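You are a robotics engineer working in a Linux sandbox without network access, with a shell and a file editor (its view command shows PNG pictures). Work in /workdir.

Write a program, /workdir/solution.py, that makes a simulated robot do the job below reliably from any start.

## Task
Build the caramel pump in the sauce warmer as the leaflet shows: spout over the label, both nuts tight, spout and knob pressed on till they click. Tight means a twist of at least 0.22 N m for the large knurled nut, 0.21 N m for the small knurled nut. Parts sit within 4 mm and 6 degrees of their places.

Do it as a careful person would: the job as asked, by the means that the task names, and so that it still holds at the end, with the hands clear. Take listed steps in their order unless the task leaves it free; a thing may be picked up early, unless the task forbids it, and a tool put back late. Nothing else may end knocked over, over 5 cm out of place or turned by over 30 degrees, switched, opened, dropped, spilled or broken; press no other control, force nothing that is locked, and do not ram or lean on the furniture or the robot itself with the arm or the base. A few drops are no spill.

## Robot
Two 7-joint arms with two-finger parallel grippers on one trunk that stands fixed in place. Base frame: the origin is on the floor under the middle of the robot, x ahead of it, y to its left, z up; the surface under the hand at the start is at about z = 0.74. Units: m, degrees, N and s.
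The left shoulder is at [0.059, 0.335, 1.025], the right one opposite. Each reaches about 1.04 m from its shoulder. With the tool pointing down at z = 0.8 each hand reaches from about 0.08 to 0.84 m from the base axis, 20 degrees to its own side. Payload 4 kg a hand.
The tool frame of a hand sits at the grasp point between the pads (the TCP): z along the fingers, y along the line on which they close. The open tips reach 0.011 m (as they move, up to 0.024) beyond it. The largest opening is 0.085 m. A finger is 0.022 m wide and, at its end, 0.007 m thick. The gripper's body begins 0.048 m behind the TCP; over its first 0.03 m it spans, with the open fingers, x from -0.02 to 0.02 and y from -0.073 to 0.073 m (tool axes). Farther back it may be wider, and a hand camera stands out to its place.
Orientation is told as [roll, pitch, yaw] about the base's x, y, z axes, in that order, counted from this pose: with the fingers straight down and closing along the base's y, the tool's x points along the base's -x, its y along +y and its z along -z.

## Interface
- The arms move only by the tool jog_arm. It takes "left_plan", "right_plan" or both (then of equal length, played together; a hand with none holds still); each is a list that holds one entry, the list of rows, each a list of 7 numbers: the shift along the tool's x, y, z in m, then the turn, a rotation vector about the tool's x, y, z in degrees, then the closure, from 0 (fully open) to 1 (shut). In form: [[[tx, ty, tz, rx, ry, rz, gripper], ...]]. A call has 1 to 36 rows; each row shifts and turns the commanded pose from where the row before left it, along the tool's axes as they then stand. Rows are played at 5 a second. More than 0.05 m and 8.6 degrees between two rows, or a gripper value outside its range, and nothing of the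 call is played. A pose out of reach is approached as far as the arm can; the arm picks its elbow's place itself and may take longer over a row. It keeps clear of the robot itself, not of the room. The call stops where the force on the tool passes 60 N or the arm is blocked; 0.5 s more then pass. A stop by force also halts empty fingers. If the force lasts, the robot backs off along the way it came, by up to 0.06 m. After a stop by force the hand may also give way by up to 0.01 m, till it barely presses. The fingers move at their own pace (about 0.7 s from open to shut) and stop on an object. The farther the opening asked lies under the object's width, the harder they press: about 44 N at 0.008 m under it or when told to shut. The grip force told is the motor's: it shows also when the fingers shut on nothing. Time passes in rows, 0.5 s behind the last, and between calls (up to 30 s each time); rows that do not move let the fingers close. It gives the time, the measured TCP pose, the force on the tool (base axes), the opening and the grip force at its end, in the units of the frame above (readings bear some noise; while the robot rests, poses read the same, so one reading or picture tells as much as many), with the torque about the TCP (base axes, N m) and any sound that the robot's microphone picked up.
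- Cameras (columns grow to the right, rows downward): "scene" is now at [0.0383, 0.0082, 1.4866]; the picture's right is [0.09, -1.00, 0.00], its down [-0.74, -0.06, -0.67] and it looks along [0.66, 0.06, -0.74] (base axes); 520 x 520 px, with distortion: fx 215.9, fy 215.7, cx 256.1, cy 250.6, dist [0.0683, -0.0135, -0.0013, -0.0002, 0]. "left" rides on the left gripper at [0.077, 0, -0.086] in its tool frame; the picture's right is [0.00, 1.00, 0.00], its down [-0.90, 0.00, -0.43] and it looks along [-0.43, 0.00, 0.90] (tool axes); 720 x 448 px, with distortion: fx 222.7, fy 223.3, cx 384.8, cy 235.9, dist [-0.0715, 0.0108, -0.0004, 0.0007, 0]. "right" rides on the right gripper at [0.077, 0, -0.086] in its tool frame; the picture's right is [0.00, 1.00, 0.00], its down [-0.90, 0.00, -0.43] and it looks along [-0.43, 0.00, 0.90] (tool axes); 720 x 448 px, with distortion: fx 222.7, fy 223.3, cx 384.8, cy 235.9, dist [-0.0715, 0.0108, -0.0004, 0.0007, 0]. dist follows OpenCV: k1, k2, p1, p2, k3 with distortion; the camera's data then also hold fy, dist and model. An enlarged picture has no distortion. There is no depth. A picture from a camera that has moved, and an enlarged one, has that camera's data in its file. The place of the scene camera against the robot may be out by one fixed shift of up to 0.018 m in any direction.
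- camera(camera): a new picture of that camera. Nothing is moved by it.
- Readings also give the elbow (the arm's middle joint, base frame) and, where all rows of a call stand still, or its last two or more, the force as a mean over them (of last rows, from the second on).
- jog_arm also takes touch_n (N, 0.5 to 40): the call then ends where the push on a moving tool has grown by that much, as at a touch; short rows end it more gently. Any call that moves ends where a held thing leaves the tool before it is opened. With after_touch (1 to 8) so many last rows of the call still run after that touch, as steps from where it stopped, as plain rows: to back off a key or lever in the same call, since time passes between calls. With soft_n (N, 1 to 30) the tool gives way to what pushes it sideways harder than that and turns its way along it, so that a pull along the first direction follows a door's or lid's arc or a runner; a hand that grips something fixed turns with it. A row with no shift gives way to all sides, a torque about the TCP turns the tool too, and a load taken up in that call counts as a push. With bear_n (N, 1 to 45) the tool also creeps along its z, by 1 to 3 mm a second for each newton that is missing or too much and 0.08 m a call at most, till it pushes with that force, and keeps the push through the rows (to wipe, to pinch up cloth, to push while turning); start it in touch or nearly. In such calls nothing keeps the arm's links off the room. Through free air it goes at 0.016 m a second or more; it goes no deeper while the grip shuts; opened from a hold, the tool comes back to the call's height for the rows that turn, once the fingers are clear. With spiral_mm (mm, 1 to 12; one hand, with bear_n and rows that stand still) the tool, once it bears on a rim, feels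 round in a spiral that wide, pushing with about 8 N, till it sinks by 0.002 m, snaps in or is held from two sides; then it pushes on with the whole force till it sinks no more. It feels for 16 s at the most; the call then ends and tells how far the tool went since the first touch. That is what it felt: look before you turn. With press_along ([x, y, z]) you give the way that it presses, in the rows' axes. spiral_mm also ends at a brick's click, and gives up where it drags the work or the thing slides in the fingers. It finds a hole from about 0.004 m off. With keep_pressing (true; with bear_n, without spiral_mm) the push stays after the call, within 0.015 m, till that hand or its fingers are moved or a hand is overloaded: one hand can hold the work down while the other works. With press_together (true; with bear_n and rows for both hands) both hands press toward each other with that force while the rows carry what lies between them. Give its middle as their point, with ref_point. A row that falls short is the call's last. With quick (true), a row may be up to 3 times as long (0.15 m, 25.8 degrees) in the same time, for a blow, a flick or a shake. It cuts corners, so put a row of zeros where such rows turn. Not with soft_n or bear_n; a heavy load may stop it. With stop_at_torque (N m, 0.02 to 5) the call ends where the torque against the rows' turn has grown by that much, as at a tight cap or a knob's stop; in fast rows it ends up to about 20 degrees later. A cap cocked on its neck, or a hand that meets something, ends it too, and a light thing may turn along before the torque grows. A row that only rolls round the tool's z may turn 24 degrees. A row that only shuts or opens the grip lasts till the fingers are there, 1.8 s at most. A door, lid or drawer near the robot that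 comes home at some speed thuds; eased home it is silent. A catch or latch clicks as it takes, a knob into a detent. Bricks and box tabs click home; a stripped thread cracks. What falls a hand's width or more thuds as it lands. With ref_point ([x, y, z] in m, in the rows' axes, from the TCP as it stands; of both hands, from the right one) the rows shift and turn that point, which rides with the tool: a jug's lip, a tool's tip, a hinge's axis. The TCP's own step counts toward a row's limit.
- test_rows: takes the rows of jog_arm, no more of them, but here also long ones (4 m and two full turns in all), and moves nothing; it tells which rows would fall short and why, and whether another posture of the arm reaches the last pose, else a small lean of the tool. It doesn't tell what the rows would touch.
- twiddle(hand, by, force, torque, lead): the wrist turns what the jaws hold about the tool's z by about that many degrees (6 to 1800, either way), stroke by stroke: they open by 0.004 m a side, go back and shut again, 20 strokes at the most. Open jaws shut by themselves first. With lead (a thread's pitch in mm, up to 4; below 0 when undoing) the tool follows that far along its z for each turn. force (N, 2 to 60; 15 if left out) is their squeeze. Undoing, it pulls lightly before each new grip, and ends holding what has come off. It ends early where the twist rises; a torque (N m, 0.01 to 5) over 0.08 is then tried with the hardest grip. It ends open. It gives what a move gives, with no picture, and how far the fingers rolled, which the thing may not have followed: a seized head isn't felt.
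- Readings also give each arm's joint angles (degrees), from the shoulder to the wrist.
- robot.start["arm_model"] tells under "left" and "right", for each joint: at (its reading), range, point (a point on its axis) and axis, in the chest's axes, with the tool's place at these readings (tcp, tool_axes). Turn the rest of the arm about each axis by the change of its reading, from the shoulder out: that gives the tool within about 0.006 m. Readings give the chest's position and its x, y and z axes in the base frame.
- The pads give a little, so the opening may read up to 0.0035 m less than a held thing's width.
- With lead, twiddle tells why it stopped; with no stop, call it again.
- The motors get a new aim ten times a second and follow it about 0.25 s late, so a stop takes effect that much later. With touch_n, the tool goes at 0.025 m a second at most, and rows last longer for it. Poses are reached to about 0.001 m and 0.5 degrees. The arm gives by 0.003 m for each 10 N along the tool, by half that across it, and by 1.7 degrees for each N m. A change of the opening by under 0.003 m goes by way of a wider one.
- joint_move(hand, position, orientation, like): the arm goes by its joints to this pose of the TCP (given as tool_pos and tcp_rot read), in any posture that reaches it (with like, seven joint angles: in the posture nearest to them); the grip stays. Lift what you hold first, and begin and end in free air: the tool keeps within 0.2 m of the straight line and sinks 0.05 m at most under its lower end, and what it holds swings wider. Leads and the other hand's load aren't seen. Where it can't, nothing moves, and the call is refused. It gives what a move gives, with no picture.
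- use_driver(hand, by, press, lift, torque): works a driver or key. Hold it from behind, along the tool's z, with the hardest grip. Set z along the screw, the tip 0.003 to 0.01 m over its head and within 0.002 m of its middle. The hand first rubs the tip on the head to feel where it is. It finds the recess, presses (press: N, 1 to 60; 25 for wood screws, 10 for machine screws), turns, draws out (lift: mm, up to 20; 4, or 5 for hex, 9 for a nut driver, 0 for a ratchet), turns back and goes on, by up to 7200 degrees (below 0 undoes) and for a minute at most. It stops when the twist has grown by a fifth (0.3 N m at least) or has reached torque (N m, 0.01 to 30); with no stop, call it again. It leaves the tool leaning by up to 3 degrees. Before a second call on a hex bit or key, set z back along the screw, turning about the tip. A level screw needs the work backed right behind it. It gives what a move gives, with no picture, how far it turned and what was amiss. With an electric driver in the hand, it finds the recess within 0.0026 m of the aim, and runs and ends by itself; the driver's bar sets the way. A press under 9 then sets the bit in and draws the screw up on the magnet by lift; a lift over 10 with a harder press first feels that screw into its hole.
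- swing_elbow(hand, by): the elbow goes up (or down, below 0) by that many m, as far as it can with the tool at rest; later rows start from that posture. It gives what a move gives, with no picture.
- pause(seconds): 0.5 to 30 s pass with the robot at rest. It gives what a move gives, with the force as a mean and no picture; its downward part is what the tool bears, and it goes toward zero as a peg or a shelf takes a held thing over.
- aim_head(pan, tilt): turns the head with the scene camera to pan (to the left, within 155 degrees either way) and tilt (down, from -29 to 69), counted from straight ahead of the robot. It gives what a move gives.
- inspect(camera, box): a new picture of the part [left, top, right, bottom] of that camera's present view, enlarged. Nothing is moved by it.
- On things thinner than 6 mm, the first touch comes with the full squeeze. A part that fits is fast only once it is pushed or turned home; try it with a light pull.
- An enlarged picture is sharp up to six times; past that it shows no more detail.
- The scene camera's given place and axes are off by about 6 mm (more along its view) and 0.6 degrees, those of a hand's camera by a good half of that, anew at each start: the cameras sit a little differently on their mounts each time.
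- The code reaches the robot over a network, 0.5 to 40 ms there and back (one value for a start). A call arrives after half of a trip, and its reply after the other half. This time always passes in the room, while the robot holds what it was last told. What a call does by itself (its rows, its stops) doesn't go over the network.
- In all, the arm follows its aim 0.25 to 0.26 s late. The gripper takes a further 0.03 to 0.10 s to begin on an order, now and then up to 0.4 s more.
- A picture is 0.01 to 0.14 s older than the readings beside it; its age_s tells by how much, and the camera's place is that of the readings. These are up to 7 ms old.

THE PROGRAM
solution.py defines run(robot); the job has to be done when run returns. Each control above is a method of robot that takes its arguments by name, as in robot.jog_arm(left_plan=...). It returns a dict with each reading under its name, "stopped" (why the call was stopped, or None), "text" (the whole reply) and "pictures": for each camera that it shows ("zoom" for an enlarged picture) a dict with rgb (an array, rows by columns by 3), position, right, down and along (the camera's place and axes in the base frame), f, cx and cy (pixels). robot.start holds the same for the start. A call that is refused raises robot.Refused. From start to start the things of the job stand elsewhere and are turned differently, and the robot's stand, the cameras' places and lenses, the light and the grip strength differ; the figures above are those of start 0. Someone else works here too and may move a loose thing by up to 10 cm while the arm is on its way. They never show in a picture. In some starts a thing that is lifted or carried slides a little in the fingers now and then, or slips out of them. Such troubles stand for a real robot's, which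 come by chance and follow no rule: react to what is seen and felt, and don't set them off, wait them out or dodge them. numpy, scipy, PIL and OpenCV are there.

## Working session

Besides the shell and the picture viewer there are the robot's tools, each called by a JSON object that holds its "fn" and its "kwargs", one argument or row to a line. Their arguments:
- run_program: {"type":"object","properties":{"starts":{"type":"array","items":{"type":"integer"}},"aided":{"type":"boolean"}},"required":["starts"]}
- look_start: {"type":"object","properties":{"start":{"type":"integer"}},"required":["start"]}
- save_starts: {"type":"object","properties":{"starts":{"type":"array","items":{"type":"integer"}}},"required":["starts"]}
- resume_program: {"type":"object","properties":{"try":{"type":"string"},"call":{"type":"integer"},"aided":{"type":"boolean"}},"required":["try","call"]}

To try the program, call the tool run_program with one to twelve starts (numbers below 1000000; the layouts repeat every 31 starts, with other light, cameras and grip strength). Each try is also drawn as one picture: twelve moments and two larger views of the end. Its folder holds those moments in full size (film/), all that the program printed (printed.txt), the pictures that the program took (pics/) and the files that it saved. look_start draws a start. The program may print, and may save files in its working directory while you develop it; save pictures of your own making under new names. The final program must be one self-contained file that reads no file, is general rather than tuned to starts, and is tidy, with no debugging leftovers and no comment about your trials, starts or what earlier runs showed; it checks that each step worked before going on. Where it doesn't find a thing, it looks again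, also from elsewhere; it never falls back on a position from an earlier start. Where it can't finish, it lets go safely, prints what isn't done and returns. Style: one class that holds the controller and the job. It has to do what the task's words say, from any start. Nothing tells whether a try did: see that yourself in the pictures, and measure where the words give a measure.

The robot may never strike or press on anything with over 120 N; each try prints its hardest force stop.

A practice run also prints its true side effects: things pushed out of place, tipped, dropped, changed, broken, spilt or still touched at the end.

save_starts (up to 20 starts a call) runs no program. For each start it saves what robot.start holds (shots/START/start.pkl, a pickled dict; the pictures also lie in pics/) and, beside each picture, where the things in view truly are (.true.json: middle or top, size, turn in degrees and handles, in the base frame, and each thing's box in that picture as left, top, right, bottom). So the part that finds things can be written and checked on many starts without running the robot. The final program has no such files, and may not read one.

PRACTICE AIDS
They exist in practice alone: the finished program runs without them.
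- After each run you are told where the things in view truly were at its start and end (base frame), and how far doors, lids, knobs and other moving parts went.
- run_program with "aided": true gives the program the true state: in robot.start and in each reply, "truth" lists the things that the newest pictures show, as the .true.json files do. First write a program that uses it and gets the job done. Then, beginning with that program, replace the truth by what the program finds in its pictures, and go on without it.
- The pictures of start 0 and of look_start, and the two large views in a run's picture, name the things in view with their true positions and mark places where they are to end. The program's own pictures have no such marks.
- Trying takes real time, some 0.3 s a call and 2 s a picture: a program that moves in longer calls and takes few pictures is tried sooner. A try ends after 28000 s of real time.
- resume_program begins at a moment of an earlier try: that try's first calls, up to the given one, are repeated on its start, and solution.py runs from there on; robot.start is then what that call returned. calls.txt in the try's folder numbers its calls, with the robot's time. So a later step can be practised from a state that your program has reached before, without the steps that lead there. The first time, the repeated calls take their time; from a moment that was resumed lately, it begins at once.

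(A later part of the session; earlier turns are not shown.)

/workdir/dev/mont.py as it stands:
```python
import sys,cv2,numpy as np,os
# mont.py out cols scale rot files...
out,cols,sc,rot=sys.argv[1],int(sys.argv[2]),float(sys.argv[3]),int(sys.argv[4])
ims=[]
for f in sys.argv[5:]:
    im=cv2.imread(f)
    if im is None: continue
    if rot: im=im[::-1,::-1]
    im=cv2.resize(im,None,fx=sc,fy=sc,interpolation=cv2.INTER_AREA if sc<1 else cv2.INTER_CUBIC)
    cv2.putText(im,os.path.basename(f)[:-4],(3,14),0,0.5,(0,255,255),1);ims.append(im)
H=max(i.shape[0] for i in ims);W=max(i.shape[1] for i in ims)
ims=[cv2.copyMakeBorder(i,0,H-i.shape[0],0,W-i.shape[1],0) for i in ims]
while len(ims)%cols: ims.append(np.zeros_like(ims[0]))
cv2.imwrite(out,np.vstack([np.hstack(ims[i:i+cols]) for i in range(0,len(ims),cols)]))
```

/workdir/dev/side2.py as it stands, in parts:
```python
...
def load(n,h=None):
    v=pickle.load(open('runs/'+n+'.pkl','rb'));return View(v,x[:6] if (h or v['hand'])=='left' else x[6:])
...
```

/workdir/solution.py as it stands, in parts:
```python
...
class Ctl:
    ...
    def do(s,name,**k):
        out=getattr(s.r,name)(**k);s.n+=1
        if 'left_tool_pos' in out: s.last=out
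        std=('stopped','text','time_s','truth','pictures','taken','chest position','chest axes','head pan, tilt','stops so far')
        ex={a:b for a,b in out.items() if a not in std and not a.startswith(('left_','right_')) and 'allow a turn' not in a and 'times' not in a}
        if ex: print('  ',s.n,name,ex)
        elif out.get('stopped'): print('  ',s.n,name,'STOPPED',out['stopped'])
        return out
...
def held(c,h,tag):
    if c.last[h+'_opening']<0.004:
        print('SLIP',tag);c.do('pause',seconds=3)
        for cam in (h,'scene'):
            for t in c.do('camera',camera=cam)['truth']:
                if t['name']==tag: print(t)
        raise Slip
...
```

```bash
cd /workdir; sed -n '/small knurled nut closed/,$p' runs/018_start93/log.txt | cut -c1-220; echo; sed -n '/small knurled nut closed/,$p' runs/018_start124/log.txt | grep 'tw\|press\|twist\|sound\|collar\|^\[' | cut -c1-200;  sed -n '/small knurled nut closed/,$p' runs/018_start31/log.txt | cut -c1-200; python dev/mont.py v/a.png 2 0.8 0 runs/018_start93/{g_spout,h_spout,a_spout,b_spout,c_spout}.png
```

```text
129 small knurled nut closed 165.4 [0.6609, -0.1058, 0.7682] [0.0, -0.2, -89.9] F [0.28, 0.0, 0.06] T [0.02, 0.0, -0.02] w 0.0299 43.8
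   hover err [ 0.1 -1.   3.4]
  truth {'name': 'small knurled nut', 'centre': [0.574, 0.039, 0.881], 'yaw': -123.0, 'tilt': 0, 'foot_top_z': [0.872, 0.89]}
   slid [ 0.0326  0.1684 -0.3996]
141 nut 178.2 [0.5732, 0.0399, 0.8929] [0.2, 0.0, -89.9] F [-0.67, 0.34, 2.58] T [-0.03, 0.06, 0.03] w 0.0299 44.3
[-0.7 -0.3 -4.3]
   142 twiddle {'fingers rolled': 940.0, 'strokes': 6}
142 tw 243.7 [0.5719, 0.0387, 0.8885] [-0.2, 0.3, 50.0] F [-0.08, 0.16, -0.42] T [0.01, 0.03, 0.01] w 0.0446 0.1
None
  truth {'name': 'small knurled nut', 'centre': [0.572, 0.039, 0.867], 'yaw': 15.0, 'tilt': 0, 'foot_top_z': [0.858, 0.876]}
  truth {'name': 'pump body', 'centre': [0.608, 0.038, 0.812], 'yaw': -90.0, 'tilt': 0, 'foot_top_z': [0.756, 0.869]}
   145 twiddle {'fingers rolled': 125.0, 'strokes': 3}
145 tw 269.5 [0.5723, 0.0398, 0.8885] [0.1, 0.0, 135.2] F [0.02, 0.14, -0.13] T [-0.02, -0.01, 0.0] w 0.0446 0.0
the twist at the wrist rose to the torque asked for
  truth {'name': 'small knurled nut', 'centre': [0.572, 0.04, 0.866], 'yaw': -137.0, 'tilt': 0, 'foot_top_z': [0.857, 0.875]}
  truth {'name': 'pump body', 'centre': [0.608, 0.041, 0.812], 'yaw': -89.0, 'tilt': 0, 'foot_top_z': [0.756, 0.869]}
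  truth {'name': 'large knurled nut', 'centre': [0.859, -0.206, 0.749], 'yaw': -64.0, 'tilt': 0, 'foot_top_z': [0.74, 0.758]}
159 large closed 293.3 [0.8527, -0.2062, 0.7687] [0.0, 24.9, -179.9] F [0.21, -0.16, 0.87] T [0.01, 0.01, 0.0] w 0.0433 43.0
  truth {'name': 'large knurled nut', 'centre': [0.716, -0.2, 0.749], 'yaw': -64.0, 'tilt': 0, 'foot_top_z': [0.74, 0.758]}
174 large knurled nut closed 311.9 [0.7171, -0.2, 0.7747] [0.5, 0.1, -90.0] F [-0.28, 0.04, 7.03] T [0.01, -0.05, 0.01] w 0.0434 43.1
  truth {'name': 'large knurled nut', 'centre': [0.639, 0.04, 0.942], 'yaw': -64.0, 'tilt': 0, 'foot_top_z': [0.933, 0.952]}
   slid [ 0.3551 -1.2783 -0.6106]
180 nut 323.5 [0.6381, 0.0405, 0.8992] [0.1, 0.1, -90.0] F [-0.33, 0.09, -0.88] T [0.04, 0.0, 0.02] w 0.0434 43.5
[ -1.    0.5 -65.5]
   181 twiddle {'fingers rolled': 940.0, 'strokes': 6}
181 tw 387.9 [0.6379, 0.038, 0.8939] [0.2, 0.2, 49.7] F [-0.06, 0.16, -0.07] T [0.04, 0.0, -0.02] w 0.0644 0.1
None
  truth {'name': 'large knurled nut', 'centre': [0.639, 0.039, 0.867], 'yaw': 76.0, 'tilt': 0, 'foot_top_z': [0.858, 0.876]}
  truth {'name': 'pump body', 'centre': [0.611, 0.04, 0.812], 'yaw': -92.0, 'tilt': 0, 'foot_top_z': [0.756, 0.869]}
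   184 twiddle {'fingers rolled': 143.0, 'strokes': 3}
184 tw 414.6 [0.639, 0.038, 0.8935] [0.3, 0.2, 119.4] F [0.08, 0.0, 0.22] T [-0.01, 0.01, 0.04] w 0.0649 0.1
the twist at the wrist rose to the torque asked for
  truth {'name': 'large knurled nut', 'centre': [0.638, 0.04, 0.866], 'yaw': -80.0, 'tilt': 0, 'foot_top_z': [0.857, 0.875]}
  truth {'name': 'pump body', 'centre': [0.61, 0.039, 0.812], 'yaw': -89.0, 'tilt': 0, 'foot_top_z': [0.756, 0.869]}
  truth {'name': 'pump spout', 'centre': [0.683, -0.363, 0.749], 'yaw': 128.0, 'tilt': 97, 'foot_top_z': [0.735, 0.764]}
196 spout 435.4 [0.7006, -0.3785, 0.7647] [0.2, -0.1, -142.0] F [0.18, -0.31, 0.19] T [0.02, -0.01, 0.01] w 0.0128 44.1
  truth {'name': 'pump spout', 'centre': [0.395, 0.073, 0.749], 'yaw': 90.0, 'tilt': 97, 'foot_top_z': [0.735, 0.764]}
219 spout 462.6 [0.4077, 0.0491, 0.7655] [0.2, 0.1, 179.9] F [0.13, -0.11, -0.08] T [-0.03, 0.03, -0.01] w 0.0128 43.6
227 hover 471.9 [0.5475, 0.0602, 0.9313] [97.2, -0.4, -180.0] F [0.1, 0.6, -0.7] T [0.01, -0.03, 0.0] w 0.0128 43.6
  truth {'name': 'pump spout', 'centre': [0.534, 0.042, 0.911], 'yaw': -90.0, 'tilt': 1, 'foot_top_z': [0.878, 0.944]}
230 press 4 474.4 [0.5475, 0.0602, 0.9281] [97.3, -0.1, -180.0] F [-0.23, 0.61, 2.74] T [0.02, -0.14, -0.01] w 0.0128 43.5
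[-0.3534  0.2805 -1.4404]
231 press 8 476.9 [0.5472, 0.0601, 0.9277] [97.6, 0.2, 180.0] F [-0.49, 1.07, 7.12] T [-0.03, -0.17, 0.0] w 0.0128 44.1
[-0.6534  0.1805 -1.8404]
   232 jog_arm {'heard': 'snap'}
232 press 14 479.4 [0.5472, 0.0594, 0.908] [98.0, 0.3, 179.9] F [-0.85, 0.56, 7.52] T [-0.05, -0.18, -0.08] w 0.0128 43.4
[ -0.6534  -0.5195 -21.5404]
233 press 20 481.9 [0.5474, 0.059, 0.9077] [98.6, 0.3, 179.8] F [-1.39, 1.37, 18.58] T [-0.48, -0.05, 0.08] w 0.0128 43.8
[ -0.4534  -0.9195 -21.8404]
234 press 30 484.5 [0.5477, 0.0588, 0.9075] [99.3, 0.4, 179.7] F [-0.65, 0.33, 28.23] T [-0.55, -0.12, 0.02] w 0.0128 44.0
[ -0.1534  -1.1195 -22.0404]
   short left [  0.3   2.3 -15.1] [2.     0.6999 0.6017]
  truth {'name': 'pump spout', 'centre': [0.535, 0.041, 0.888], 'yaw': -90.0, 'tilt': 0, 'foot_top_z': [0.855, 0.92]}
  truth {'name': 'portion collar', 'centre': [0.591, -0.137, 0.746], 'yaw': -7.0, 'tilt': 0, 'foot_top_z': [0.74, 0.752]}
254 portion collar closed 506.3 [0.5914, -0.1363, 0.7655] [0.1, -0.1, -90.0] F [-0.05, -0.24, 0.1] T [0.01, -0.01, 0.03] w 0.0002 35.2
REPICK portion collar
  truth {'name': 'portion collar', 'centre': [0.652, -0.094, 0.746], 'yaw': -16.0, 'tilt': 0, 'foot_top_z': [0.74, 0.752]}
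264 portion collar closed 518.3 [0.652, -0.0937, 0.7657] [0.0, 0.0, -90.0] F [0.23, -0.18, -0.12] T [0.02, -0.02, -0.01] w 0.0228 44.1
274 collar 529.3 [0.6386, 0.0412, 0.9408] [-0.2, 0.1, -89.9] F [0.6, 0.0, -0.1] T [0.03, -0.03, 0.02] w 0.0228 43.4
  truth {'name': 'portion collar', 'centre': [0.639, 0.04, 0.881], 'yaw': -20.0, 'tilt': 0, 'foot_top_z': [0.875, 0.887]}
  truth {'name': 'portion collar', 'centre': [0.739, -0.046, 0.746], 'yaw': -73.0, 'tilt': 0, 'foot_top_z': [0.74, 0.752]}
   short right [ 5.0003  1.4    10.0242] [ 0.6761 -0.003  -0.3188]
   short right [5.4003 1.1    8.6242] [ 0.483  -0.0021 -0.3706]
   short right [5.6003 1.2    8.6242] [ 0.3864 -0.0007 -0.0965]
   short right [5.5003 0.8    8.5242] [ 0.0962 -0.1003 -0.374 ]
   short right [5.5003 0.9    8.3242] [ 0.2898 -0.0013 -0.4224]
   short right [5.6003 0.9    8.3242] [ 0.2898 -0.0008 -0.2224]
   short right [5.6003 1.     8.2242] [ 0.3866  0.0993 -0.0968]
291 portion collar closed 546.8 [0.7407, -0.0414, 0.7761] [-0.2, 15.2, -179.8] F [27.12, 7.41, 23.14] T [0.25, 1.45, -0.72] w 0.0225 44.2
   short right [-18.9997   5.9    -29.1   ] [-1.7394 -0.0243  1.537 ]
300 collar 557.0 [0.6403, 0.0441, 0.9495] [1.4, 15.0, -178.2] F [1.0, 1.4, -0.2] T [0.03, 0.02, -0.01] w 0.022 43.9
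  truth {'name': 'portion collar', 'centre': [0.639, 0.039, 0.893], 'yaw': -70.0, 'tilt': 0, 'foot_top_z': [0.887, 0.899]}
  truth {'name': 'brown pump knob', 'centre': [0.818, -0.102, 0.752], 'yaw': 34.0, 'tilt': 0, 'foot_top_z': [0.74, 0.764]}
310 brown pump knob closed 567.1 [0.8115, -0.1017, 0.7693] [-0.1, 25.0, 179.7] F [-0.25, 0.04, -0.17] T [-0.01, -0.01, 0.04] w 0.0372 43.7
  truth {'name': 'brown pump knob', 'centre': [0.638, 0.04, 0.937], 'yaw': 34.0, 'tilt': 2, 'foot_top_z': [0.924, 0.949]}
   slid [ 2.841  -0.1777 -5.8469]
   318 jog_arm {'heard': 'snap'}
318 press 4 577.2 [0.6326, 0.0401, 0.9544] [0.0, 25.2, -179.7] F [0.03, -0.42, 2.75] T [-0.1, 0.0, -0.02] w 0.0372 42.9
[ 1.1 -0.2 -3.9]
  truth {'name': 'pump plunger', 'centre': [0.639, 0.041, 0.885], 'yaw': 126.0, 'tilt': 0, 'foot_top_z': [0.841, 0.929]}
320 press 8 579.7 [0.6327, 0.0402, 0.9543] [0.0, 25.4, -179.7] F [-0.55, -0.6, 6.83] T [-0.13, 0.06, -0.03] w 0.0372 43.3
[ 1.2 -0.1 -4. ]
  truth {'name': 'pump plunger', 'centre': [0.639, 0.041, 0.885], 'yaw': 126.0, 'tilt': 0, 'foot_top_z': [0.841, 0.929]}
322 press 14 582.2 [0.633, 0.0406, 0.9542] [0.0, 25.5, -179.7] F [-1.82, -1.72, 12.72] T [-0.24, 0.12, 0.0] w 0.0372 42.8
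[ 1.5  0.3 -4.1]
  truth {'name': 'pump plunger', 'centre': [0.64, 0.041, 0.885], 'yaw': 126.0, 'tilt': 0, 'foot_top_z': [0.841, 0.929]}
324 press 20 584.8 [0.6335, 0.0409, 0.9542] [-0.1, 25.9, -179.8] F [-2.8, -2.53, 18.64] T [-0.32, 0.05, -0.01] w 0.0372 42.5
[ 2.   0.6 -4.1]
  truth {'name': 'pump plunger', 'centre': [0.64, 0.042, 0.885], 'yaw': 126.0, 'tilt': 0, 'foot_top_z': [0.841, 0.929]}
326 press 30 587.3 [0.6343, 0.0415, 0.9538] [-0.3, 26.5, -179.9] F [-4.48, -3.79, 28.1] T [-0.43, -0.01, -0.03] w 0.0372 43.2
[ 2.8  1.2 -4.5]
  truth {'name': 'pump plunger', 'centre': [0.641, 0.042, 0.885], 'yaw': 126.0, 'tilt': 1, 'foot_top_z': [0.84, 0.929]}
   short right [ -1.1  -0.5 -25.7] [-0.454   1.1984 -0.0184]
  truth {'name': 'brown pump knob', 'centre': [0.64, 0.042, 0.93], 'yaw': 34.0, 'tilt': 0, 'foot_top_z': [0.918, 0.942]}

[-0.3  0.5 -4.7]
   142 twiddle {'fingers rolled': 940.0, 'strokes': 6}
142 tw 244.5 [0.5744, 0.0415, 0.8882] [0.3, 0.5, 49.3] F [0.2, 0.05, -0.76] T [0.04, 0.01, -0.05] w 0.0446 0.0
   145 twiddle {'fingers rolled': 151.0, 'strokes': 3}
145 tw 270.0 [0.5727, 0.0431, 0.8877] [0.2, 0.2, 133.2] F [-0.12, -0.42, 0.37] T [0.04, 0.05, 0.01] w 0.0446 0.1
the twist at the wrist rose to the torque asked for
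[  0.1  -0.9 -65. ]
   187 twiddle {'fingers rolled': 920.0, 'strokes': 6}
187 tw 397.7 [0.6391, 0.0392, 0.8944] [0.1, 0.0, 70.1] F [0.03, -0.05, 0.19] T [-0.04, 0.0, 0.0] w 0.0655 0.1
   190 twiddle {'fingers rolled': 0.0, 'strokes': 0}
190 tw 414.7 [0.6381, 0.0418, 0.9004] [0.1, -0.1, -109.8] F [0.98, 0.44, 1.41] T [0.0, -0.03, 0.01] w 0.0098 45.0
234 press 4 468.0 [0.5481, 0.0608, 0.9155] [97.0, -0.3, 180.0] F [-0.06, 0.09, -0.36] T [-0.03, 0.0, -0.01] w 0.0126 45.0
[  0.1466   0.1351 -13.544 ]
235 press 8 470.6 [0.5476, 0.0606, 0.9083] [97.4, 0.1, 179.9] F [-1.43, 1.21, 5.51] T [-0.12, -0.26, 0.05] w 0.0126 44.2
[ -0.3534  -0.0649 -20.744 ]
236 press 14 473.1 [0.5475, 0.0605, 0.908] [97.7, 0.3, 179.9] F [-1.99, 1.8, 12.92] T [-0.15, -0.25, 0.06] w 0.0126 45.1
[ -0.4534  -0.1649 -21.044 ]
237 press 20 475.6 [0.5477, 0.0604, 0.9076] [98.3, 0.4, 179.9] F [-1.69, 2.01, 18.98] T [-0.37, -0.21, 0.12] w 0.0126 44.4
[ -0.2534  -0.2649 -21.444 ]
238 press 30 478.1 [0.5477, 0.0599, 0.9072] [99.2, 0.5, 179.8] F [-1.09, 2.4, 28.31] T [-0.72, -0.14, 0.18] w 0.0126 44.8
[ -0.2534  -0.7649 -21.844 ]
  truth {'name': 'portion collar', 'centre': [0.591, -0.137, 0.746], 'yaw': -7.0, 'tilt': 0, 'foot_top_z': [0.74, 0.752]}
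254 portion collar closed 497.9 [0.591, -0.1367, 0.7658] [0.0, 0.2, -89.9] F [-0.04, 0.41, 0.21] T [0.0, 0.0, 0.02] w 0.0 36.5
REPICK portion collar
  truth {'name': 'portion collar', 'centre': [0.67, -0.082, 0.746], 'yaw': -36.0, 'tilt': 0, 'foot_top_z': [0.74, 0.752]}
262 portion collar closed 508.3 [0.6703, -0.082, 0.7657] [0.1, 0.2, -90.1] F [0.13, 0.01, 0.16] T [0.02, 0.01, 0.01] w 0.0236 45.1
267 collar 514.8 [0.6386, 0.039, 0.9399] [0.1, 0.2, -90.1] F [0.3, -0.8, 0.9] T [0.01, 0.01, 0.01] w 0.0236 45.4
  truth {'name': 'portion collar', 'centre': [0.639, 0.038, 0.882], 'yaw': -35.0, 'tilt': 0, 'foot_top_z': [0.876, 0.888]}
  truth {'name': 'portion collar', 'centre': [0.739, -0.046, 0.746], 'yaw': -73.0, 'tilt': 0, 'foot_top_z': [0.74, 0.752]}
284 portion collar closed 532.8 [0.7408, -0.0429, 0.7749] [0.0, 14.9, -180.0] F [30.1, 1.85, 21.51] T [0.45, 1.94, -0.75] w 0.0224 45.3
288 collar 538.5 [0.6395, 0.0429, 0.9513] [1.9, 15.5, -178.2] F [0.3, -0.4, 2.1] T [-0.04, -0.04, 0.04] w 0.0224 45.0
  truth {'name': 'portion collar', 'centre': [0.639, 0.039, 0.894], 'yaw': -60.0, 'tilt': 0, 'foot_top_z': [0.888, 0.9]}
311 press 4 562.9 [0.6318, 0.0394, 0.9486] [0.2, 25.2, -180.0] F [0.03, -0.28, 1.28] T [-0.11, 0.02, 0.0] w 0.0371 44.4
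[  0.1  -1.1 -11.2]
313 press 8 565.5 [0.632, 0.0396, 0.9485] [0.1, 25.4, -180.0] F [-0.94, -1.48, 7.0] T [-0.12, 0.04, 0.01] w 0.0371 45.1
[  0.3  -0.9 -11.3]
315 press 14 568.0 [0.6326, 0.04, 0.9488] [0.0, 25.7, 180.0] F [-1.14, -1.46, 12.85] T [-0.23, 0.04, 0.01] w 0.0371 45.0
[  0.9  -0.5 -11. ]
317 press 20 570.6 [0.6333, 0.0407, 0.9487] [0.1, 25.9, 180.0] F [-1.72, -2.16, 18.64] T [-0.31, -0.06, -0.03] w 0.0371 44.5
[  1.6   0.2 -11.1]
319 press 30 573.1 [0.6341, 0.0414, 0.9482] [-0.4, 26.4, 179.8] F [-4.2, -3.61, 28.06] T [-0.32, -0.06, -0.01] w 0.0371 44.7
[  2.4   0.9 -11.6]
131 small knurled nut closed 171.0 [0.6609, -0.1064, 0.7682] [0.0, -0.1, -89.9] F [-0.19, -0.06, 0.15] T [0.0, 0.0, 0.0] w 0.03 25.3
   hover err [-0.4  0.1  3.2]
  truth {'name': 'small knurled nut', 'centre': [0.573, 0.04, 0.881], 'yaw': -123.0, 'tilt': 0, 'foot_top_z': [0.872, 0.89]}
   slid [ 0.0986  0.6002 -0.2002]
140 nut 182.8 [0.5737, 0.0405, 0.8925] [0.0, -0.1, -89.9] F [-0.56, -0.04, 2.96] T [-0.11, 0.1, 0.03] w 0.0295 24.9
[-0.2  0.9 -4.7]
   141 twiddle {'fingers rolled': 950.0, 'strokes': 6}
141 tw 247.5 [0.5727, 0.0403, 0.8878] [0.5, 0.0, 40.0] F [0.03, 0.06, -0.51] T [0.02, 0.02, 0.02] w 0.0447 0.1
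None
  truth {'name': 'small knurled nut', 'centre': [0.573, 0.041, 0.867], 'yaw': 5.0, 'tilt': 0, 'foot_top_z': [0.858, 0.876]}
  truth {'name': 'pump body', 'centre': [0.608, 0.04, 0.812], 'yaw': -91.0, 'tilt': 0, 'foot_top_z': [0.756, 0.869]}
   144 twiddle {'fingers rolled': 141.0, 'strokes': 3}
144 tw 275.2 [0.5732, 0.0404, 0.8875] [0.1, -0.8, 113.7] F [0.33, -0.01, -0.11] T [0.01, -0.07, 0.01] w 0.0452 0.1
the twist at the wrist rose to the torque asked for
  truth {'name': 'small knurled nut', 'centre': [0.573, 0.042, 0.866], 'yaw': -137.0, 'tilt': 0, 'foot_top_z': [0.857, 0.875]}
  truth {'name': 'pump body', 'centre': [0.609, 0.04, 0.812], 'yaw': -92.0, 'tilt': 0, 'foot_top_z': [0.756, 0.869]}
  truth {'name': 'large knurled nut', 'centre': [0.859, -0.206, 0.749], 'yaw': -64.0, 'tilt': 0, 'foot_top_z': [0.74, 0.758]}
160 large closed 300.6 [0.8532, -0.2064, 0.7678] [-0.3, 25.1, 179.7] F [0.12, 0.26, -0.06] T [-0.01, -0.01, -0.02] w 0.0001 18.9
SLIP large knurled nut
{'name': 'large knurled nut', 'centre': [0.927, -0.274, 0.749], 'size': [0.044, 0.042, 0.018], 'yaw': -70.0, 'tilt': 0, 'foot_top_z': [0.74, 0.758]}
{'name': 'large knurled nut', 'centre': [0.927, -0.274, 0.749], 'size': [0.044, 0.042, 0.018], 'yaw': -70.0, 'tilt': 0, 'foot_top_z': [0.74, 0.758]}
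```

View /workdir/v/a.png

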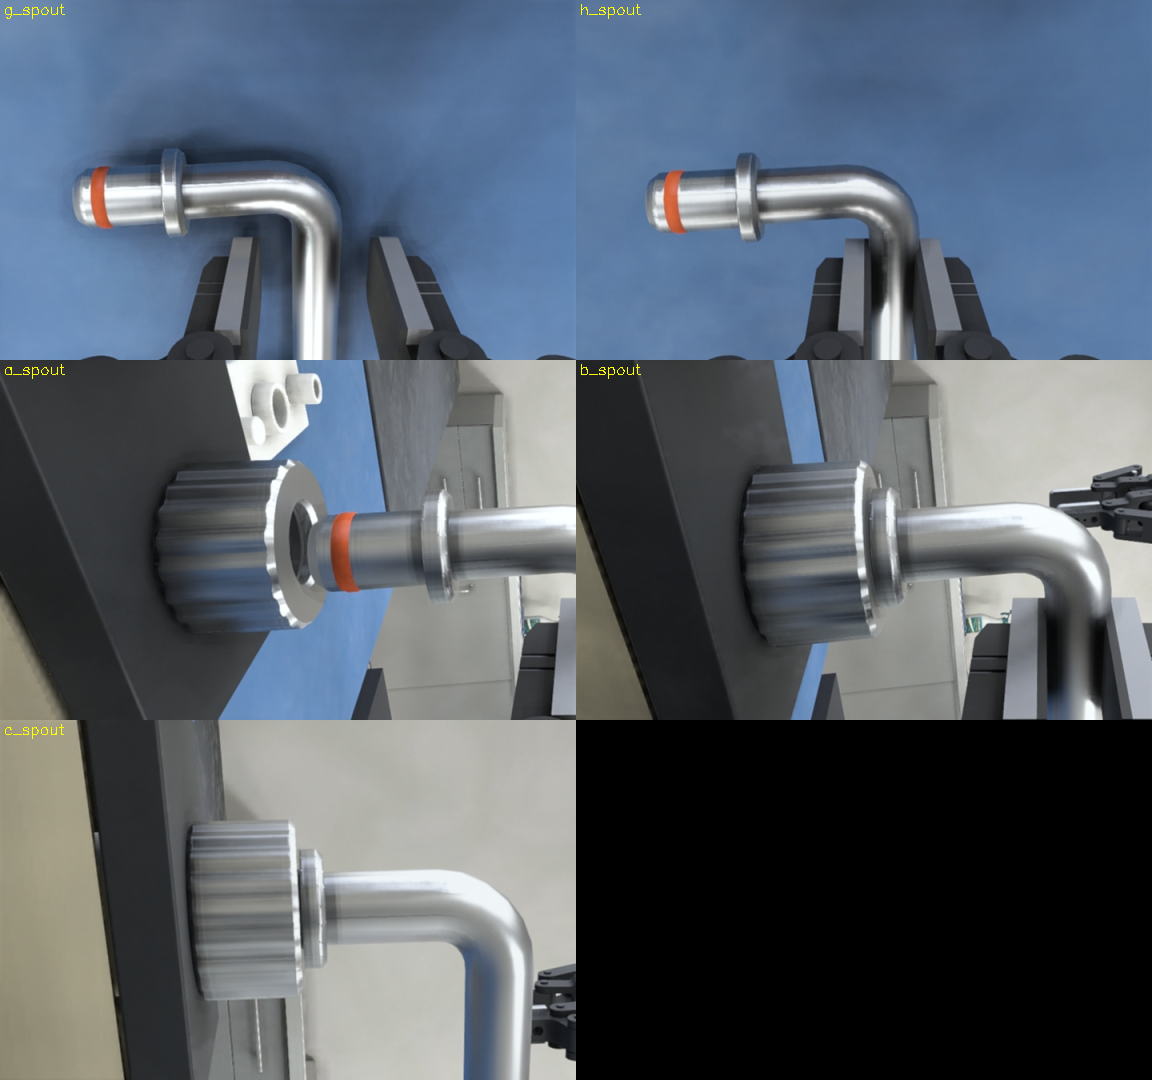

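```bash
cd /workdir; grep -n 'heard' runs/018_start124/log.txt
python - <<'EOF'
import pickle,numpy as np
np.set_printoptions(suppress=True,linewidth=170,precision=2)
from scipy.spatial.transform import Rotation as Rot
for n in range(0,31,3):
    s=pickle.load(open(f'/workdir/shots/{n}/start.pkl','rb'))
    print(n,*[np.array(s[h+k]) for h in('left','right') for k in('_tool_pos','_tcp_rot')],np.array(s['chest position']),s['left_joint angles'])
s=pickle.load(open(f'/workdir/shots/0/start.pkl','rb'))
print(s['arm_model']['right'])
EOF
```

```text
80:   235 jog_arm {'heard': 'snap'}
114:   311 jog_arm {'heard': 'snap'}
0 [0.43 0.15 1.09] [0. 0. 0.] [ 0.52 -0.29  1.01] [ 0.  -0.1  0. ] [ 0.   -0.    1.02] [-7.8, 20.2, -48.2, 81.5, 15.0, 84.9, 140.0]
3 [0.49 0.23 1.01] [0.  0.  0.1] [ 0.44 -0.14  1.06] [ 0.1 -0.1  0. ] [-0.   -0.    1.02] [-28.1, 37.6, -72.5, 86.2, 36.0, 82.4, 134.3]
6 [0.43 0.16 1.07] [-0.1 -0.1  0. ] [ 0.49 -0.23  1.01] [ 0.  -0.1  0. ] [ 0.   -0.    1.02] [-11.5, 19.7, -50.6, 84.7, 15.2, 82.6, 140.6]
9 [ 0.37 -0.04  1.04] [0. 0. 0.] [ 0.49 -0.45  1.02] [0.  0.  0.1] [0.   0.   1.02] [52.0, 24.3, 4.4, 76.1, -1.8, 79.7, 132.3]
12 [0.49 0.23 1.04] [0. 0. 0.] [ 0.41 -0.21  1.08] [ 0.1 -0.1  0. ] [ 0.   -0.    1.02] [-28.1, 35.1, -71.3, 83.5, 33.1, 84.8, 137.3]
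15 [0.41 0.21 1.09] [0. 0. 0.] [ 0.43 -0.16  1.12] [0. 0. 0.] [ 0.   -0.    1.02] [-11.1, 9.8, -35.2, 89.4, 5.7, 82.6, 155.6]
18 [0.43 0.16 1.07] [0.  0.  0.1] [ 0.49 -0.23  1.06] [ 0.  -0.1  0. ] [-0.    0.    1.02] [-16.9, 23.1, -61.0, 84.8, 20.2, 83.9, 135.8]
21 [0.49 0.23 1.06] [0. 0. 0.] [ 0.51 -0.19  1.01] [0. 0. 0.] [ 0.   -0.    1.02] [-27.3, 32.9, -69.3, 80.4, 30.6, 87.2, 139.8]
24 [0.43 0.17 1.11] [0. 0. 0.] [ 0.46 -0.29  1.02] [0. 0. 0.] [0.   0.   1.02] [8.0, 13.5, -20.8, 79.5, 4.7, 87.9, 151.5]
27 [0.45 0.07 1.07] [0. 0. 0.] [ 0.44 -0.32  1.08] [0. 0. 0.] [-0.    0.    1.02] [20.6, 23.7, -20.0, 73.3, 7.9, 84.3, 140.1]
30 [0.43 0.17 1.06] [0. 0. 0.] [ 0.42 -0.19  1.1 ] [ 0.1 -0.1  0. ] [0.   0.   1.02] [-5.8, 16.2, -38.3, 88.9, 10.2, 78.5, 146.5]
{'at': [-33.35, 40.23, -71.88, 82.84, 38.14, 83.94, 141.84], 'range': [[-175.0, 175.0], [-126.0, 126.0], [-175.0, 175.0], [2.0, 145.0], [-175.0, 175.0], [-117.0, 117.0], [-175.0, 175.0]], 'point': [[0.06, -0.33, -0.1284], [0.057, -0.3345, 0.0], [0.1671, -0.4145, 0.1606], [0.2778, -0.485, 0.3251], [0.4381, -0.3528, 0.3073], [0.5209, -0.2877, 0.2963], [0.521, -0.2874, 0.1288]], 'axis': [[0.0, 0.0, 1.0], [0.5497, 0.8354, 0.0], [-0.5396, 0.3551, -0.7634], [-0.4351, 0.6587, 0.6139], [-0.7824, -0.6139, 0.1042], [-0.6173, 0.7867, -0.0004], [-0.0014, -0.0006, 1.0]], 'slides': [False, False, False, False, False, False, False], 'tcp': [0.5212, -0.2874, -0.0132], 'tool_axes': [[-1.0, 0.0007, -0.0014], [0.0007, 1.0, 0.0006], [0.0014, 0.0006, -1.0]]}
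```

```bash
mkdir -p /workdir/src; cd /workdir; cat > src/00_head.py <<'EOF'
"""Builds the caramel pump in the sauce warmer, in the order of the leaflet.

Every thing has a small model made of boxes and cylinders.  The hand cameras find a thing by
matching its model's edges and colours; a planner then picks a hand and a grasp that suit both
the place where it lies and its seat, by way of the table where it has to be stood up or passed
to the other hand.  Lengths are in metres (the model tables in millimetres), angles in degrees,
and poses are 4 x 4 matrices in the base frame.
"""
from types import SimpleNamespace

import cv2
import numpy as np
from scipy.spatial.transform import Rotation

MM = 0.001
TABLE = 0.74
X, Y, Z = np.eye(3)
HANDS = ('left', 'right')
SIDE = {'left': 1, 'right': -1}
SHOULDER = np.array([0.06, 0.33, 1.025])
UPPER_ARM, FOREARM, WRIST_TO_TCP = 0.4208, 0.3143, 0.3095
FULL_OPENING = 0.085
FINGERS_DOWN = np.diag([-1.0, 1.0, -1.0])
MAP_CORNER, MAP_CELLS = np.array([0.1, -0.9]), (1100, 1700)


# ---------------------------------------------------------------------------------- geometry

def turn(vector):
    """Rotation matrix (or matrices) of a rotation vector in degrees."""
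    return Rotation.from_rotvec(np.radians(vector)).as_matrix()


def angles(matrix):
    """Rotation vector in degrees of a rotation matrix."""
    return np.degrees(Rotation.from_matrix(matrix).as_rotvec())


def frame(origin=(0, 0, 0), rotation=np.eye(3)):
    origin, rotation = np.asarray(origin, float), np.asarray(rotation)
    pose = np.zeros(np.broadcast_shapes(origin.shape[:-1], rotation.shape[:-2]) + (4, 4))
    pose[..., :3, :3], pose[..., :3, 3], pose[..., 3, 3] = rotation, origin, 1
    return pose


def place(pose, points):
    """Points given in the pose's frame, in the frame around it."""
    return points @ np.swapaxes(pose[..., :3, :3], -1, -2) + pose[..., None, :3, 3]


def shifted(pose, shift):
    return frame(pose[..., :3, 3] + shift, pose[..., :3, :3])


def backed(pose, distance):
    """A tool pose drawn back along its fingers."""
    return shifted(pose, -np.asarray(distance)[..., None] * pose[..., :3, 2])


def norm(vectors):
    return np.linalg.norm(vectors, axis=-1)


def unit(vectors):
    return vectors / np.maximum(norm(vectors), 1e-12)[..., None]


def dot(a, b):
    return np.sum(a * b, axis=-1)


def between(a, b):
    return np.degrees(np.arccos(np.clip(dot(unit(a), unit(b)), -1, 1)))


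def swing(a, b):
    """Rotation vector of the shortest turn from direction a to direction b."""
    return unit(np.cross(a, b)) * between(a, b)[..., None]


def wrap(degrees):
    return (degrees + 180) % 360 - 180


def grid(*axes):
    return np.stack(np.meshgrid(*axes, indexing='ij'), -1).reshape(-1, len(axes))


def spread(low, high, step):
    return np.linspace(low, high, int(np.ceil(abs(high - low) / step - 1e-6)) + 1)


def box(x, y, z, colour=None):
    """A solid box from its three ranges in mm."""
    limits = np.sort([x, y, z]) * MM
    return SimpleNamespace(shape='box', pose=frame(limits.mean(1)), half=np.diff(limits)[:, 0] / 2,
                           colour=colour, outlined=False)


def rod(start, end, radius, colour=None, outlined=True):
    """A solid cylinder between two points in mm."""
    start, end = np.array(start) * MM, np.array(end) * MM
    return SimpleNamespace(shape='rod', pose=frame((start + end) / 2, turn(swing(Z, end - start))),
                           half=np.array([radius * MM, radius * MM, norm(end - start) / 2]),
                           colour=colour, outlined=outlined)


def post(radius, low, high, colour=None, x=0, outlined=True):
    return rod((x, 0, low), (x, 0, high), radius, colour, outlined)


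def surface(solid, step):
    """Points on a solid's surface, about a step apart."""
    a, b, c = solid.half
    if solid.shape == 'box':
        points = grid(spread(-a, a, step), spread(-b, b, step), spread(-c, c, step))
        points = points[(np.abs(points) > solid.half - 1e-9).any(1)]
    else:
        rings = [(a, z) for z in spread(-c, c, step)]
        rings += [(r, z) for r in spread(0, a, step)[:-1] for z in (-c, c)]
        points = np.array([(r * np.cos(t), r * np.sin(t), z) for r, z in rings
                           for t in spread(0, 2 * np.pi, min(0.8, step / max(r, 1e-6)))[1:]])
    return place(solid.pose, points)


def fingertip(opening):
    """How far the fingertips reach beyond the TCP at this opening."""
    return -0.0325 + np.sqrt(0.0571 ** 2 - (opening / 2 - 0.0055) ** 2)


def finger_solids(opening):
    half, tip = opening / 2 / MM, fingertip(opening) / MM
    return [box((-x, x), (s * (half + inner), s * (half + outer)), (tip - back, tip - front))
            for s in (-1, 1) for x, inner, outer, front, back in
            ((11, 0, 7.5, 0, 38), (8, 7, 14, 6, 38), (14, 3, 22, 28, 45), (19, 0, 32, 40, 58))]


HAND_SOLIDS = [box((-20, 20), (-66, 66), (-95, -50)), post(44, -150, -70), post(47, -350, -150),
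               box((40, 97), (-18, 18), (-108, -68)), box((20, 80), (-46, 46), (-185, -130)),
               box((-58, -30), (-22, 22), (-112, -78))]
CAMERA_MOUNT = frame((0.077, 0, -0.086), turn(-25.5 * Y) @ turn(90 * Z))
EOF
cat > src/20_motion.py <<'EOF'


class PumpBuilder:
    """The controller of the two arms and the job that they do."""

    def __init__(self, robot):
        self.robot = robot
        self.readings = robot.start
        self.aim = {hand: self.pose(hand) for hand in HANDS}
        self.opening = dict.fromkeys(HANDS, FULL_OPENING)
        self.lens = {hand: robot.start['pictures'][hand] for hand in HANDS}
        self.mount_error = {hand: np.eye(4) for hand in HANDS}
        self.hand_points = np.vstack([surface(solid, 0.016) for solid in HAND_SOLIDS])
        self.things = {}
        self.held = None
        self.active = None
        self.snapped = False

    # ------------------------------------------------------------------------------ moving

    def call(self, control, **arguments):
        reply = getattr(self.robot, control)(**arguments)
        if 'left_tool_pos' in reply:
            self.readings = reply
        self.snapped |= any(sound in str(reply.get('heard')) for sound in ('snap', 'click'))
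        return reply

    def pose(self, hand):
        rotation = Rotation.from_euler('xyz', self.readings[f'{hand}_tcp_rot'], degrees=True)
        return frame(self.readings[f'{hand}_tool_pos'], rotation.as_matrix() @ FINGERS_DOWN)

    def gap(self, hand):
        return self.readings[f'{hand}_opening']

    def follow(self, hand, poses, step=0.04, still=0, **options):
        """Move straight from pose to pose; True if the hand got to the last one."""
        closure = float(np.clip(1 - self.opening[hand] / FULL_OPENING, 0, 1))
        rows, last = [], self.aim[hand]
        for pose in poses:
            shift, spin = pose[:3, 3] - last[:3, 3], angles(last[:3, :3].T @ pose[:3, :3])
            count = max(1, int(np.ceil(max(norm(shift) / step, norm(spin) / 8) - 1e-6)))
            for i in range(count):
                axes = last[:3, :3] @ turn(spin * i / count)
                rows.append([*(shift @ axes / count).tolist(), *(spin / count).tolist(), closure])
            last = pose
        rows += [[0.0] * 6 + [closure]] * still
        for first in range(0, len(rows), 36):
            reply = self.call('jog_arm', **{f'{hand}_plan': [rows[first:first + 36]]}, **options)
            upset = reply['stopped'] or any('out of reach' in key for key in reply)
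            if upset:
                break
        now = self.pose(hand)
        arrived = (not upset and norm(now[:3, 3] - last[:3, 3]) < 0.009
                   and norm(angles(now[:3, :3].T @ last[:3, :3])) < 2.5)
        self.aim[hand] = last if arrived and 'bear_n' not in options else now
        return arrived

    def settle(self, hand, goal, tolerance=0.0006):
        """Go slowly to a near pose, and correct until the hand is that close across z."""
        for _ in range(7):
            if not self.follow(hand, [goal], step=0.008, still=1):
                return False
            now = self.pose(hand)
            error, spin = now[:3, 3] - goal[:3, 3], angles(now[:3, :3] @ goal[:3, :3].T)
            if norm(error[:2]) < tolerance and abs(error[2]) < 0.0012 and norm(spin) < 0.5:
                break
            self.aim[hand] = frame(goal[:3, 3] + 0.4 * error, turn(0.7 * spin) @ goal[:3, :3])
        return True

    def set_fingers(self, hand, opening):
        self.opening[hand] = opening
        self.follow(hand, [self.aim[hand]])

    def joints(self, hand, poses):
        """Joint angles that reach these poses with the elbow up, and whether the arm can."""
        mirror = np.array([1, SIDE[hand], 1])
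        along, across = poses[..., :3, 2] * mirror, poses[..., :3, 1] * mirror * SIDE[hand]
        reach = poses[..., :3, 3] * mirror - WRIST_TO_TCP * along - SHOULDER
        azimuth = np.arctan2(reach[..., 1], reach[..., 0])
        cosine = (dot(reach, reach) - UPPER_ARM ** 2 - FOREARM ** 2) / (2 * UPPER_ARM * FOREARM)
        elbow = np.arccos(np.clip(cosine, -1, 1))
        shoulder = (np.arctan2(norm(reach[..., :2]), reach[..., 2])
                    - np.arctan2(FOREARM * np.sin(elbow), UPPER_ARM + FOREARM * np.cos(elbow)))
        out = np.stack([np.cos(azimuth), np.sin(azimuth), 0 * azimuth], -1)
        slope = (shoulder + elbow)[..., None]
        forearm = np.sin(slope) * out + np.cos(slope) * Z
        hinge, bend = np.cross(Z, out), unit(np.cross(forearm, along))
        twist = np.arctan2(dot(np.cross(hinge, bend), forearm), dot(hinge, bend))
        roll = np.arctan2(dot(np.cross(bend, -across), along), dot(bend, -across))
        joints = np.degrees(np.stack([-azimuth, shoulder, 0 * elbow, elbow, twist,
                                      np.radians(between(forearm, along)), roll], -1))
        within = ((joints > [-100, -30, -1, 9, -130, 15, -150])
                  & (joints < [75, 115, 1, 135, 130, 112, 150])).all(-1)
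        return joints, within & (norm(poses[..., :2, 3]) > 0.28)

    def height_map(self, margin, without=()):
        """The top of whatever stands within the margin of each millimetre of the table."""
        tops = []
        for thing in self.things.values():
            if thing.pose is not None and thing is not self.held and thing.name not in without:
                for points in thing.hulls:
                    points = place(thing.pose, points)
                    tops.append((points[:, 2].max(), (points[:, 1::-1] - MAP_CORNER[::-1]) / MM))
        heights = np.full(MAP_CELLS, TABLE, np.float32)
        for top, outline in sorted(tops, key=lambda item: item[0]):
            outline = cv2.convexHull(np.round(outline).astype(np.int32))
            cv2.fillConvexPoly(heights, outline, float(top))
            cv2.polylines(heights, [outline], True, float(top), 2 * round(margin / MM) + 1)
        return heights

    @staticmethod
    def clearance(heights, points):
        """How far each set of points stays above a height map."""
        cells = np.rint((points[..., :2] - MAP_CORNER) / MM).astype(int)
        cells = np.clip(cells, 0, np.array(MAP_CELLS) - 1)
        return (points[..., 2] - heights[cells[..., 0], cells[..., 1]]).min(-1)

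    @staticmethod
    def finger_points(opening):
        return np.vstack([surface(solid, 0.008) for solid in finger_solids(opening)])

    def route(self, hand, goal):
        """Poses from the hand's aim to the goal that pass over everything, or None."""
        start = self.aim[hand]
        points = [self.hand_points, self.finger_points(self.gap(hand))]
        if self.held:
            points.append(place(self.held.grip, self.held.points))
        points, heights = np.vstack(points), self.height_map(0.012)
        a, b = start[:3, 3], goal[:3, 3]
        lean = swing(start[:3, 2], goal[:3, 2])
        twist = angles((turn(lean) @ start[:3, :3]).T @ goal[:3, :3])[2]
        roll = self.joints(hand, start)[0][6]
        roll += 360 * round((self.readings[f'{hand}_joint angles'][6] - roll) / 360)
        rolled = self.joints(hand, goal)[0][6] - roll
        twist += 360 * round((SIDE[hand] * rolled - twist) / 360)
        inward = unit((SHOULDER * [1, SIDE[hand], 1] - (a + b) / 2) * [1, 1, 0])
        aside = unit(np.cross(Z, b - a))
        floor = min(a[2], b[2]) if self.held else max(min(a[2], b[2]), TABLE + 0.15)
        best = None
        for detour in (0 * Z, 0.08 * inward, 0.2 * inward, 0.12 * aside, -0.12 * aside):
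            length = norm((b - a)[:2]) + 1.5 * norm(detour)
            count = int(max(length / 0.03, (abs(twist) + norm(lean)) / 7.5)) + 1
            share = np.linspace(0, 1, 3 * count + 1)[:, None]
            poses = frame(a + share * (b - a) + np.sin(np.pi * share) * detour,
                          turn(share * lean) @ start[:3, :3] @ turn(share * twist * Z))
            needed = poses[:, 2, 3] + 0.015 - self.clearance(heights, place(poses, points))
            needed = np.array([needed[max(0, 3 * i - 2):3 * i + 3].max() for i in range(count + 1)])
            needed[[0, -1]] = np.maximum(needed[[0, -1]], [a[2], b[2]])
            poses = poses[::3]
            apart = norm(poses[:, None, :2, 3] - poses[None, :, :2, 3])
            needed = (needed - 1.2 * apart).max(1)
            for lowest in (floor, min(floor, TABLE + 0.1), TABLE):
                poses[:, 2, 3] = np.maximum(needed, lowest)
                joints = self.joints(hand, poses)[0]
                if joints[:, 3].min() > 5 and joints[:, 5].max() < 116:
                    cost = length + 3 * poses[:, 2, 3].mean()
                    if best is None or cost < best[0]:
                        best = cost, [*poses.copy(), goal]
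                    break
            if best and poses[:, 2, 3].max() <= max(a[2], b[2], floor) + 0.02:
                break
        return best and best[1]

    def travel(self, hand, goal):
        """Take a hand to a pose in free air, with the other arm out of the way."""
        if self.active not in (None, hand):
            self.park(self.active)
        self.active = hand
        for _ in range(2):
            path = self.route(hand, goal)
            if path is None:
                return False
            if self.follow(hand, path, step=0.03 if self.held else 0.045, still=1):
                return True
            if self.readings['stopped']:
                return False
        return False

    def park(self, hand, afresh=False):
        """Draw an arm back to its own side, and give it its usual posture again."""
        rest = frame((0.33, 0.56 * SIDE[hand], 1.08), turn(180 * Z) @ FINGERS_DOWN)
        self.active = None
        if afresh or not self.travel(hand, rest):
            self.follow(hand, [shifted(self.aim[hand], max(0, 1.08 - self.aim[hand][2, 3]) * Z)])
            self.call('joint_move', hand=hand, position=rest[:3, 3].tolist(),
                      orientation=[0, 0, 180], like=self.joints(hand, rest)[0].tolist())
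            self.aim[hand] = self.pose(hand)
        self.active = None
EOF
cat > dev/t3.py <<'EOF'
import pickle,sys
np.set_printoptions(suppress=True,linewidth=160,precision=3)
def run(robot):
    sys.stdout=open('log.txt','w',buffering=1)
    c=PumpBuilder(robot)
    for h in HANDS: c.park(h,afresh=True);print(h,c.readings[h+'_joint angles'],c.joints(h,c.pose(h))[0],c.readings['time_s'])
    out=[]
    def snap(h,P,half,tag):
        L=c.lens[h];C=c.pose(h)@CAMERA_MOUNT
        d=place(np.linalg.inv(C),P+grid([-1,1],[-1,1],[0])*[*half,0])
        xy=d[:,:2]/d[:,2:];r2=dot(xy,xy)[:,None];uv=xy*(1+L['dist'][0]*r2+L['dist'][1]*r2*r2)*L['f']+[L['cx'],L['cy']]
        b=np.r_[np.maximum(uv.min(0),0),np.minimum(uv.max(0),[720,448])].astype(int).tolist()
        o=c.call('inspect',camera=h,box=b);z=o['pictures']['zoom']
        print(tag,b,z['rgb'].shape,z['f'],z['cx'],z['cy'])
        out.append(dict(z,hand=h,tag=tag,tool=c.pose(h),gap=c.gap(h),truth=o.get('truth')))
    for h,ys in (('left',(0.42,0.12)),('right',(-0.5,-0.2))):
        for i,y in enumerate(ys):
            for x in ((0.40,0.62,0.84) if i==0 else (0.84,0.62,0.40)):
                lean=12 if x<.7 else 25
                R=turn(-lean*Y)@turn(180*Z)@FINGERS_DOWN
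                T=frame(np.array([min(x,.80),y,1.17])-R@CAMERA_MOUNT[:3,3],R)
                ok=c.travel(h,T);print(h,x,y,ok,c.readings[h+'_joint angles'],c.joints(h,T),c.readings['time_s'])
                snap(h,np.array([x,y,TABLE]),(0.16,0.24),f'{x}_{y}')
    if robot.start['left_tool_pos'][0]==0.4347:
        c.park('right')
        T=frame((0.45,0.0,0.92),turn(180*Z)@FINGERS_DOWN);c.travel('left',T);c.active=None
        for k,(w,yaw) in enumerate(((0.05,90),(0.012,90),(0.012,180))):
            c.active=None;c.set_fingers('left',w);c.travel('left',frame((0.45,0.1,0.98),turn(yaw*Z)@FINGERS_DOWN));c.active=None
            R=turn(70*X)@turn(-90*Z)@FINGERS_DOWN
            c.travel('right',frame((0.45,-0.17,1.0),R))
            o=c.call('inspect',camera='right',box=[200,20,560,400]);out.append(dict(o['pictures']['zoom'],hand='right',tag=f'grip{k}',tool=c.pose('right'),other=c.pose('left'),gap=c.gap('left')))
    pickle.dump(out,open('views.pkl','wb'))
EOF
cat src/00_head.py src/20_motion.py dev/t3.py > solution.py; python - <<'EOF'
import sys;sys.path.insert(0,'/workdir')
from solution import *
s=pickle.load(open('/workdir/shots/0/start.pkl','rb'))
c=PumpBuilder(SimpleNamespace(start=s))
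print(CAMERA_MOUNT,len(c.hand_points),len(c.finger_points(.03)))
def T(p,r): return frame(p,Rotation.from_euler('xyz',r,degrees=True).as_matrix()@FINGERS_DOWN)
print(c.joints('left',T([0.6359,0.0402,0.89],[0,0,180])),[24.7, 54.1, -5.0, 49.4, 4.1, 76.8, -28.5])
print(c.joints('right',T([0.6383, 0.0403, 0.8954],[0,0,-90])),[25.1, 65.3, -35.0, 29.7, 31.2, 89.5, 48.1])
print(c.joints('right',T([0.5734, 0.0403, 0.8884],[0,0,50.3])),[45.6, 53.4, 25.7, 54.0, -21.2, 77.0, -154.2])
import time;t=time.time();r=c.route('left',T([0.6,0.2,0.9],[0,0,180]));print(time.time()-t,len(r));print(c.joints('left',np.array(r))[0][::4])
EOF
```

```text
[[ 0.    -0.903 -0.431  0.077]
 [ 1.     0.     0.     0.   ]
 [ 0.    -0.431  0.903 -0.086]
 [ 0.     0.     0.     1.   ]] 858 484
(array([ 26.712,  53.744,   0.   ,  49.94 ,   0.   ,  76.315, -26.712]), np.True_) [24.7, 54.1, -5.0, 49.4, 4.1, 76.8, -28.5]
(array([32.632, 62.358,  0.   , 30.438,  0.   , 87.205, 57.368]), np.True_) [25.1, 65.3, -35.0, 29.7, 31.2, 89.5, 48.1]
(array([  35.802,   51.864,    0.   ,   54.198,   -0.   ,   73.938, -165.502]), np.False_) [45.6, 53.4, 25.7, 54.0, -21.2, 77.0, -154.2]
0.22075271606445312 27
[[ 25.572  14.219   0.     82.672   0.     83.109 154.428]
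 [ 23.137  17.773   0.     83.909   0.     78.319 128.063]
 [ 20.928  21.725   0.     84.334   0.     73.94  101.472]
 [ 18.921  26.015   0.     83.95    0.     70.034  74.679]
 [ 17.092  30.586   0.     82.755   0.     66.659  47.708]
 [ 15.424  35.391   0.     80.742   0.     63.867  20.576]
 [ 13.897  39.564   0.     76.867   0.     63.569  -6.697]]
```

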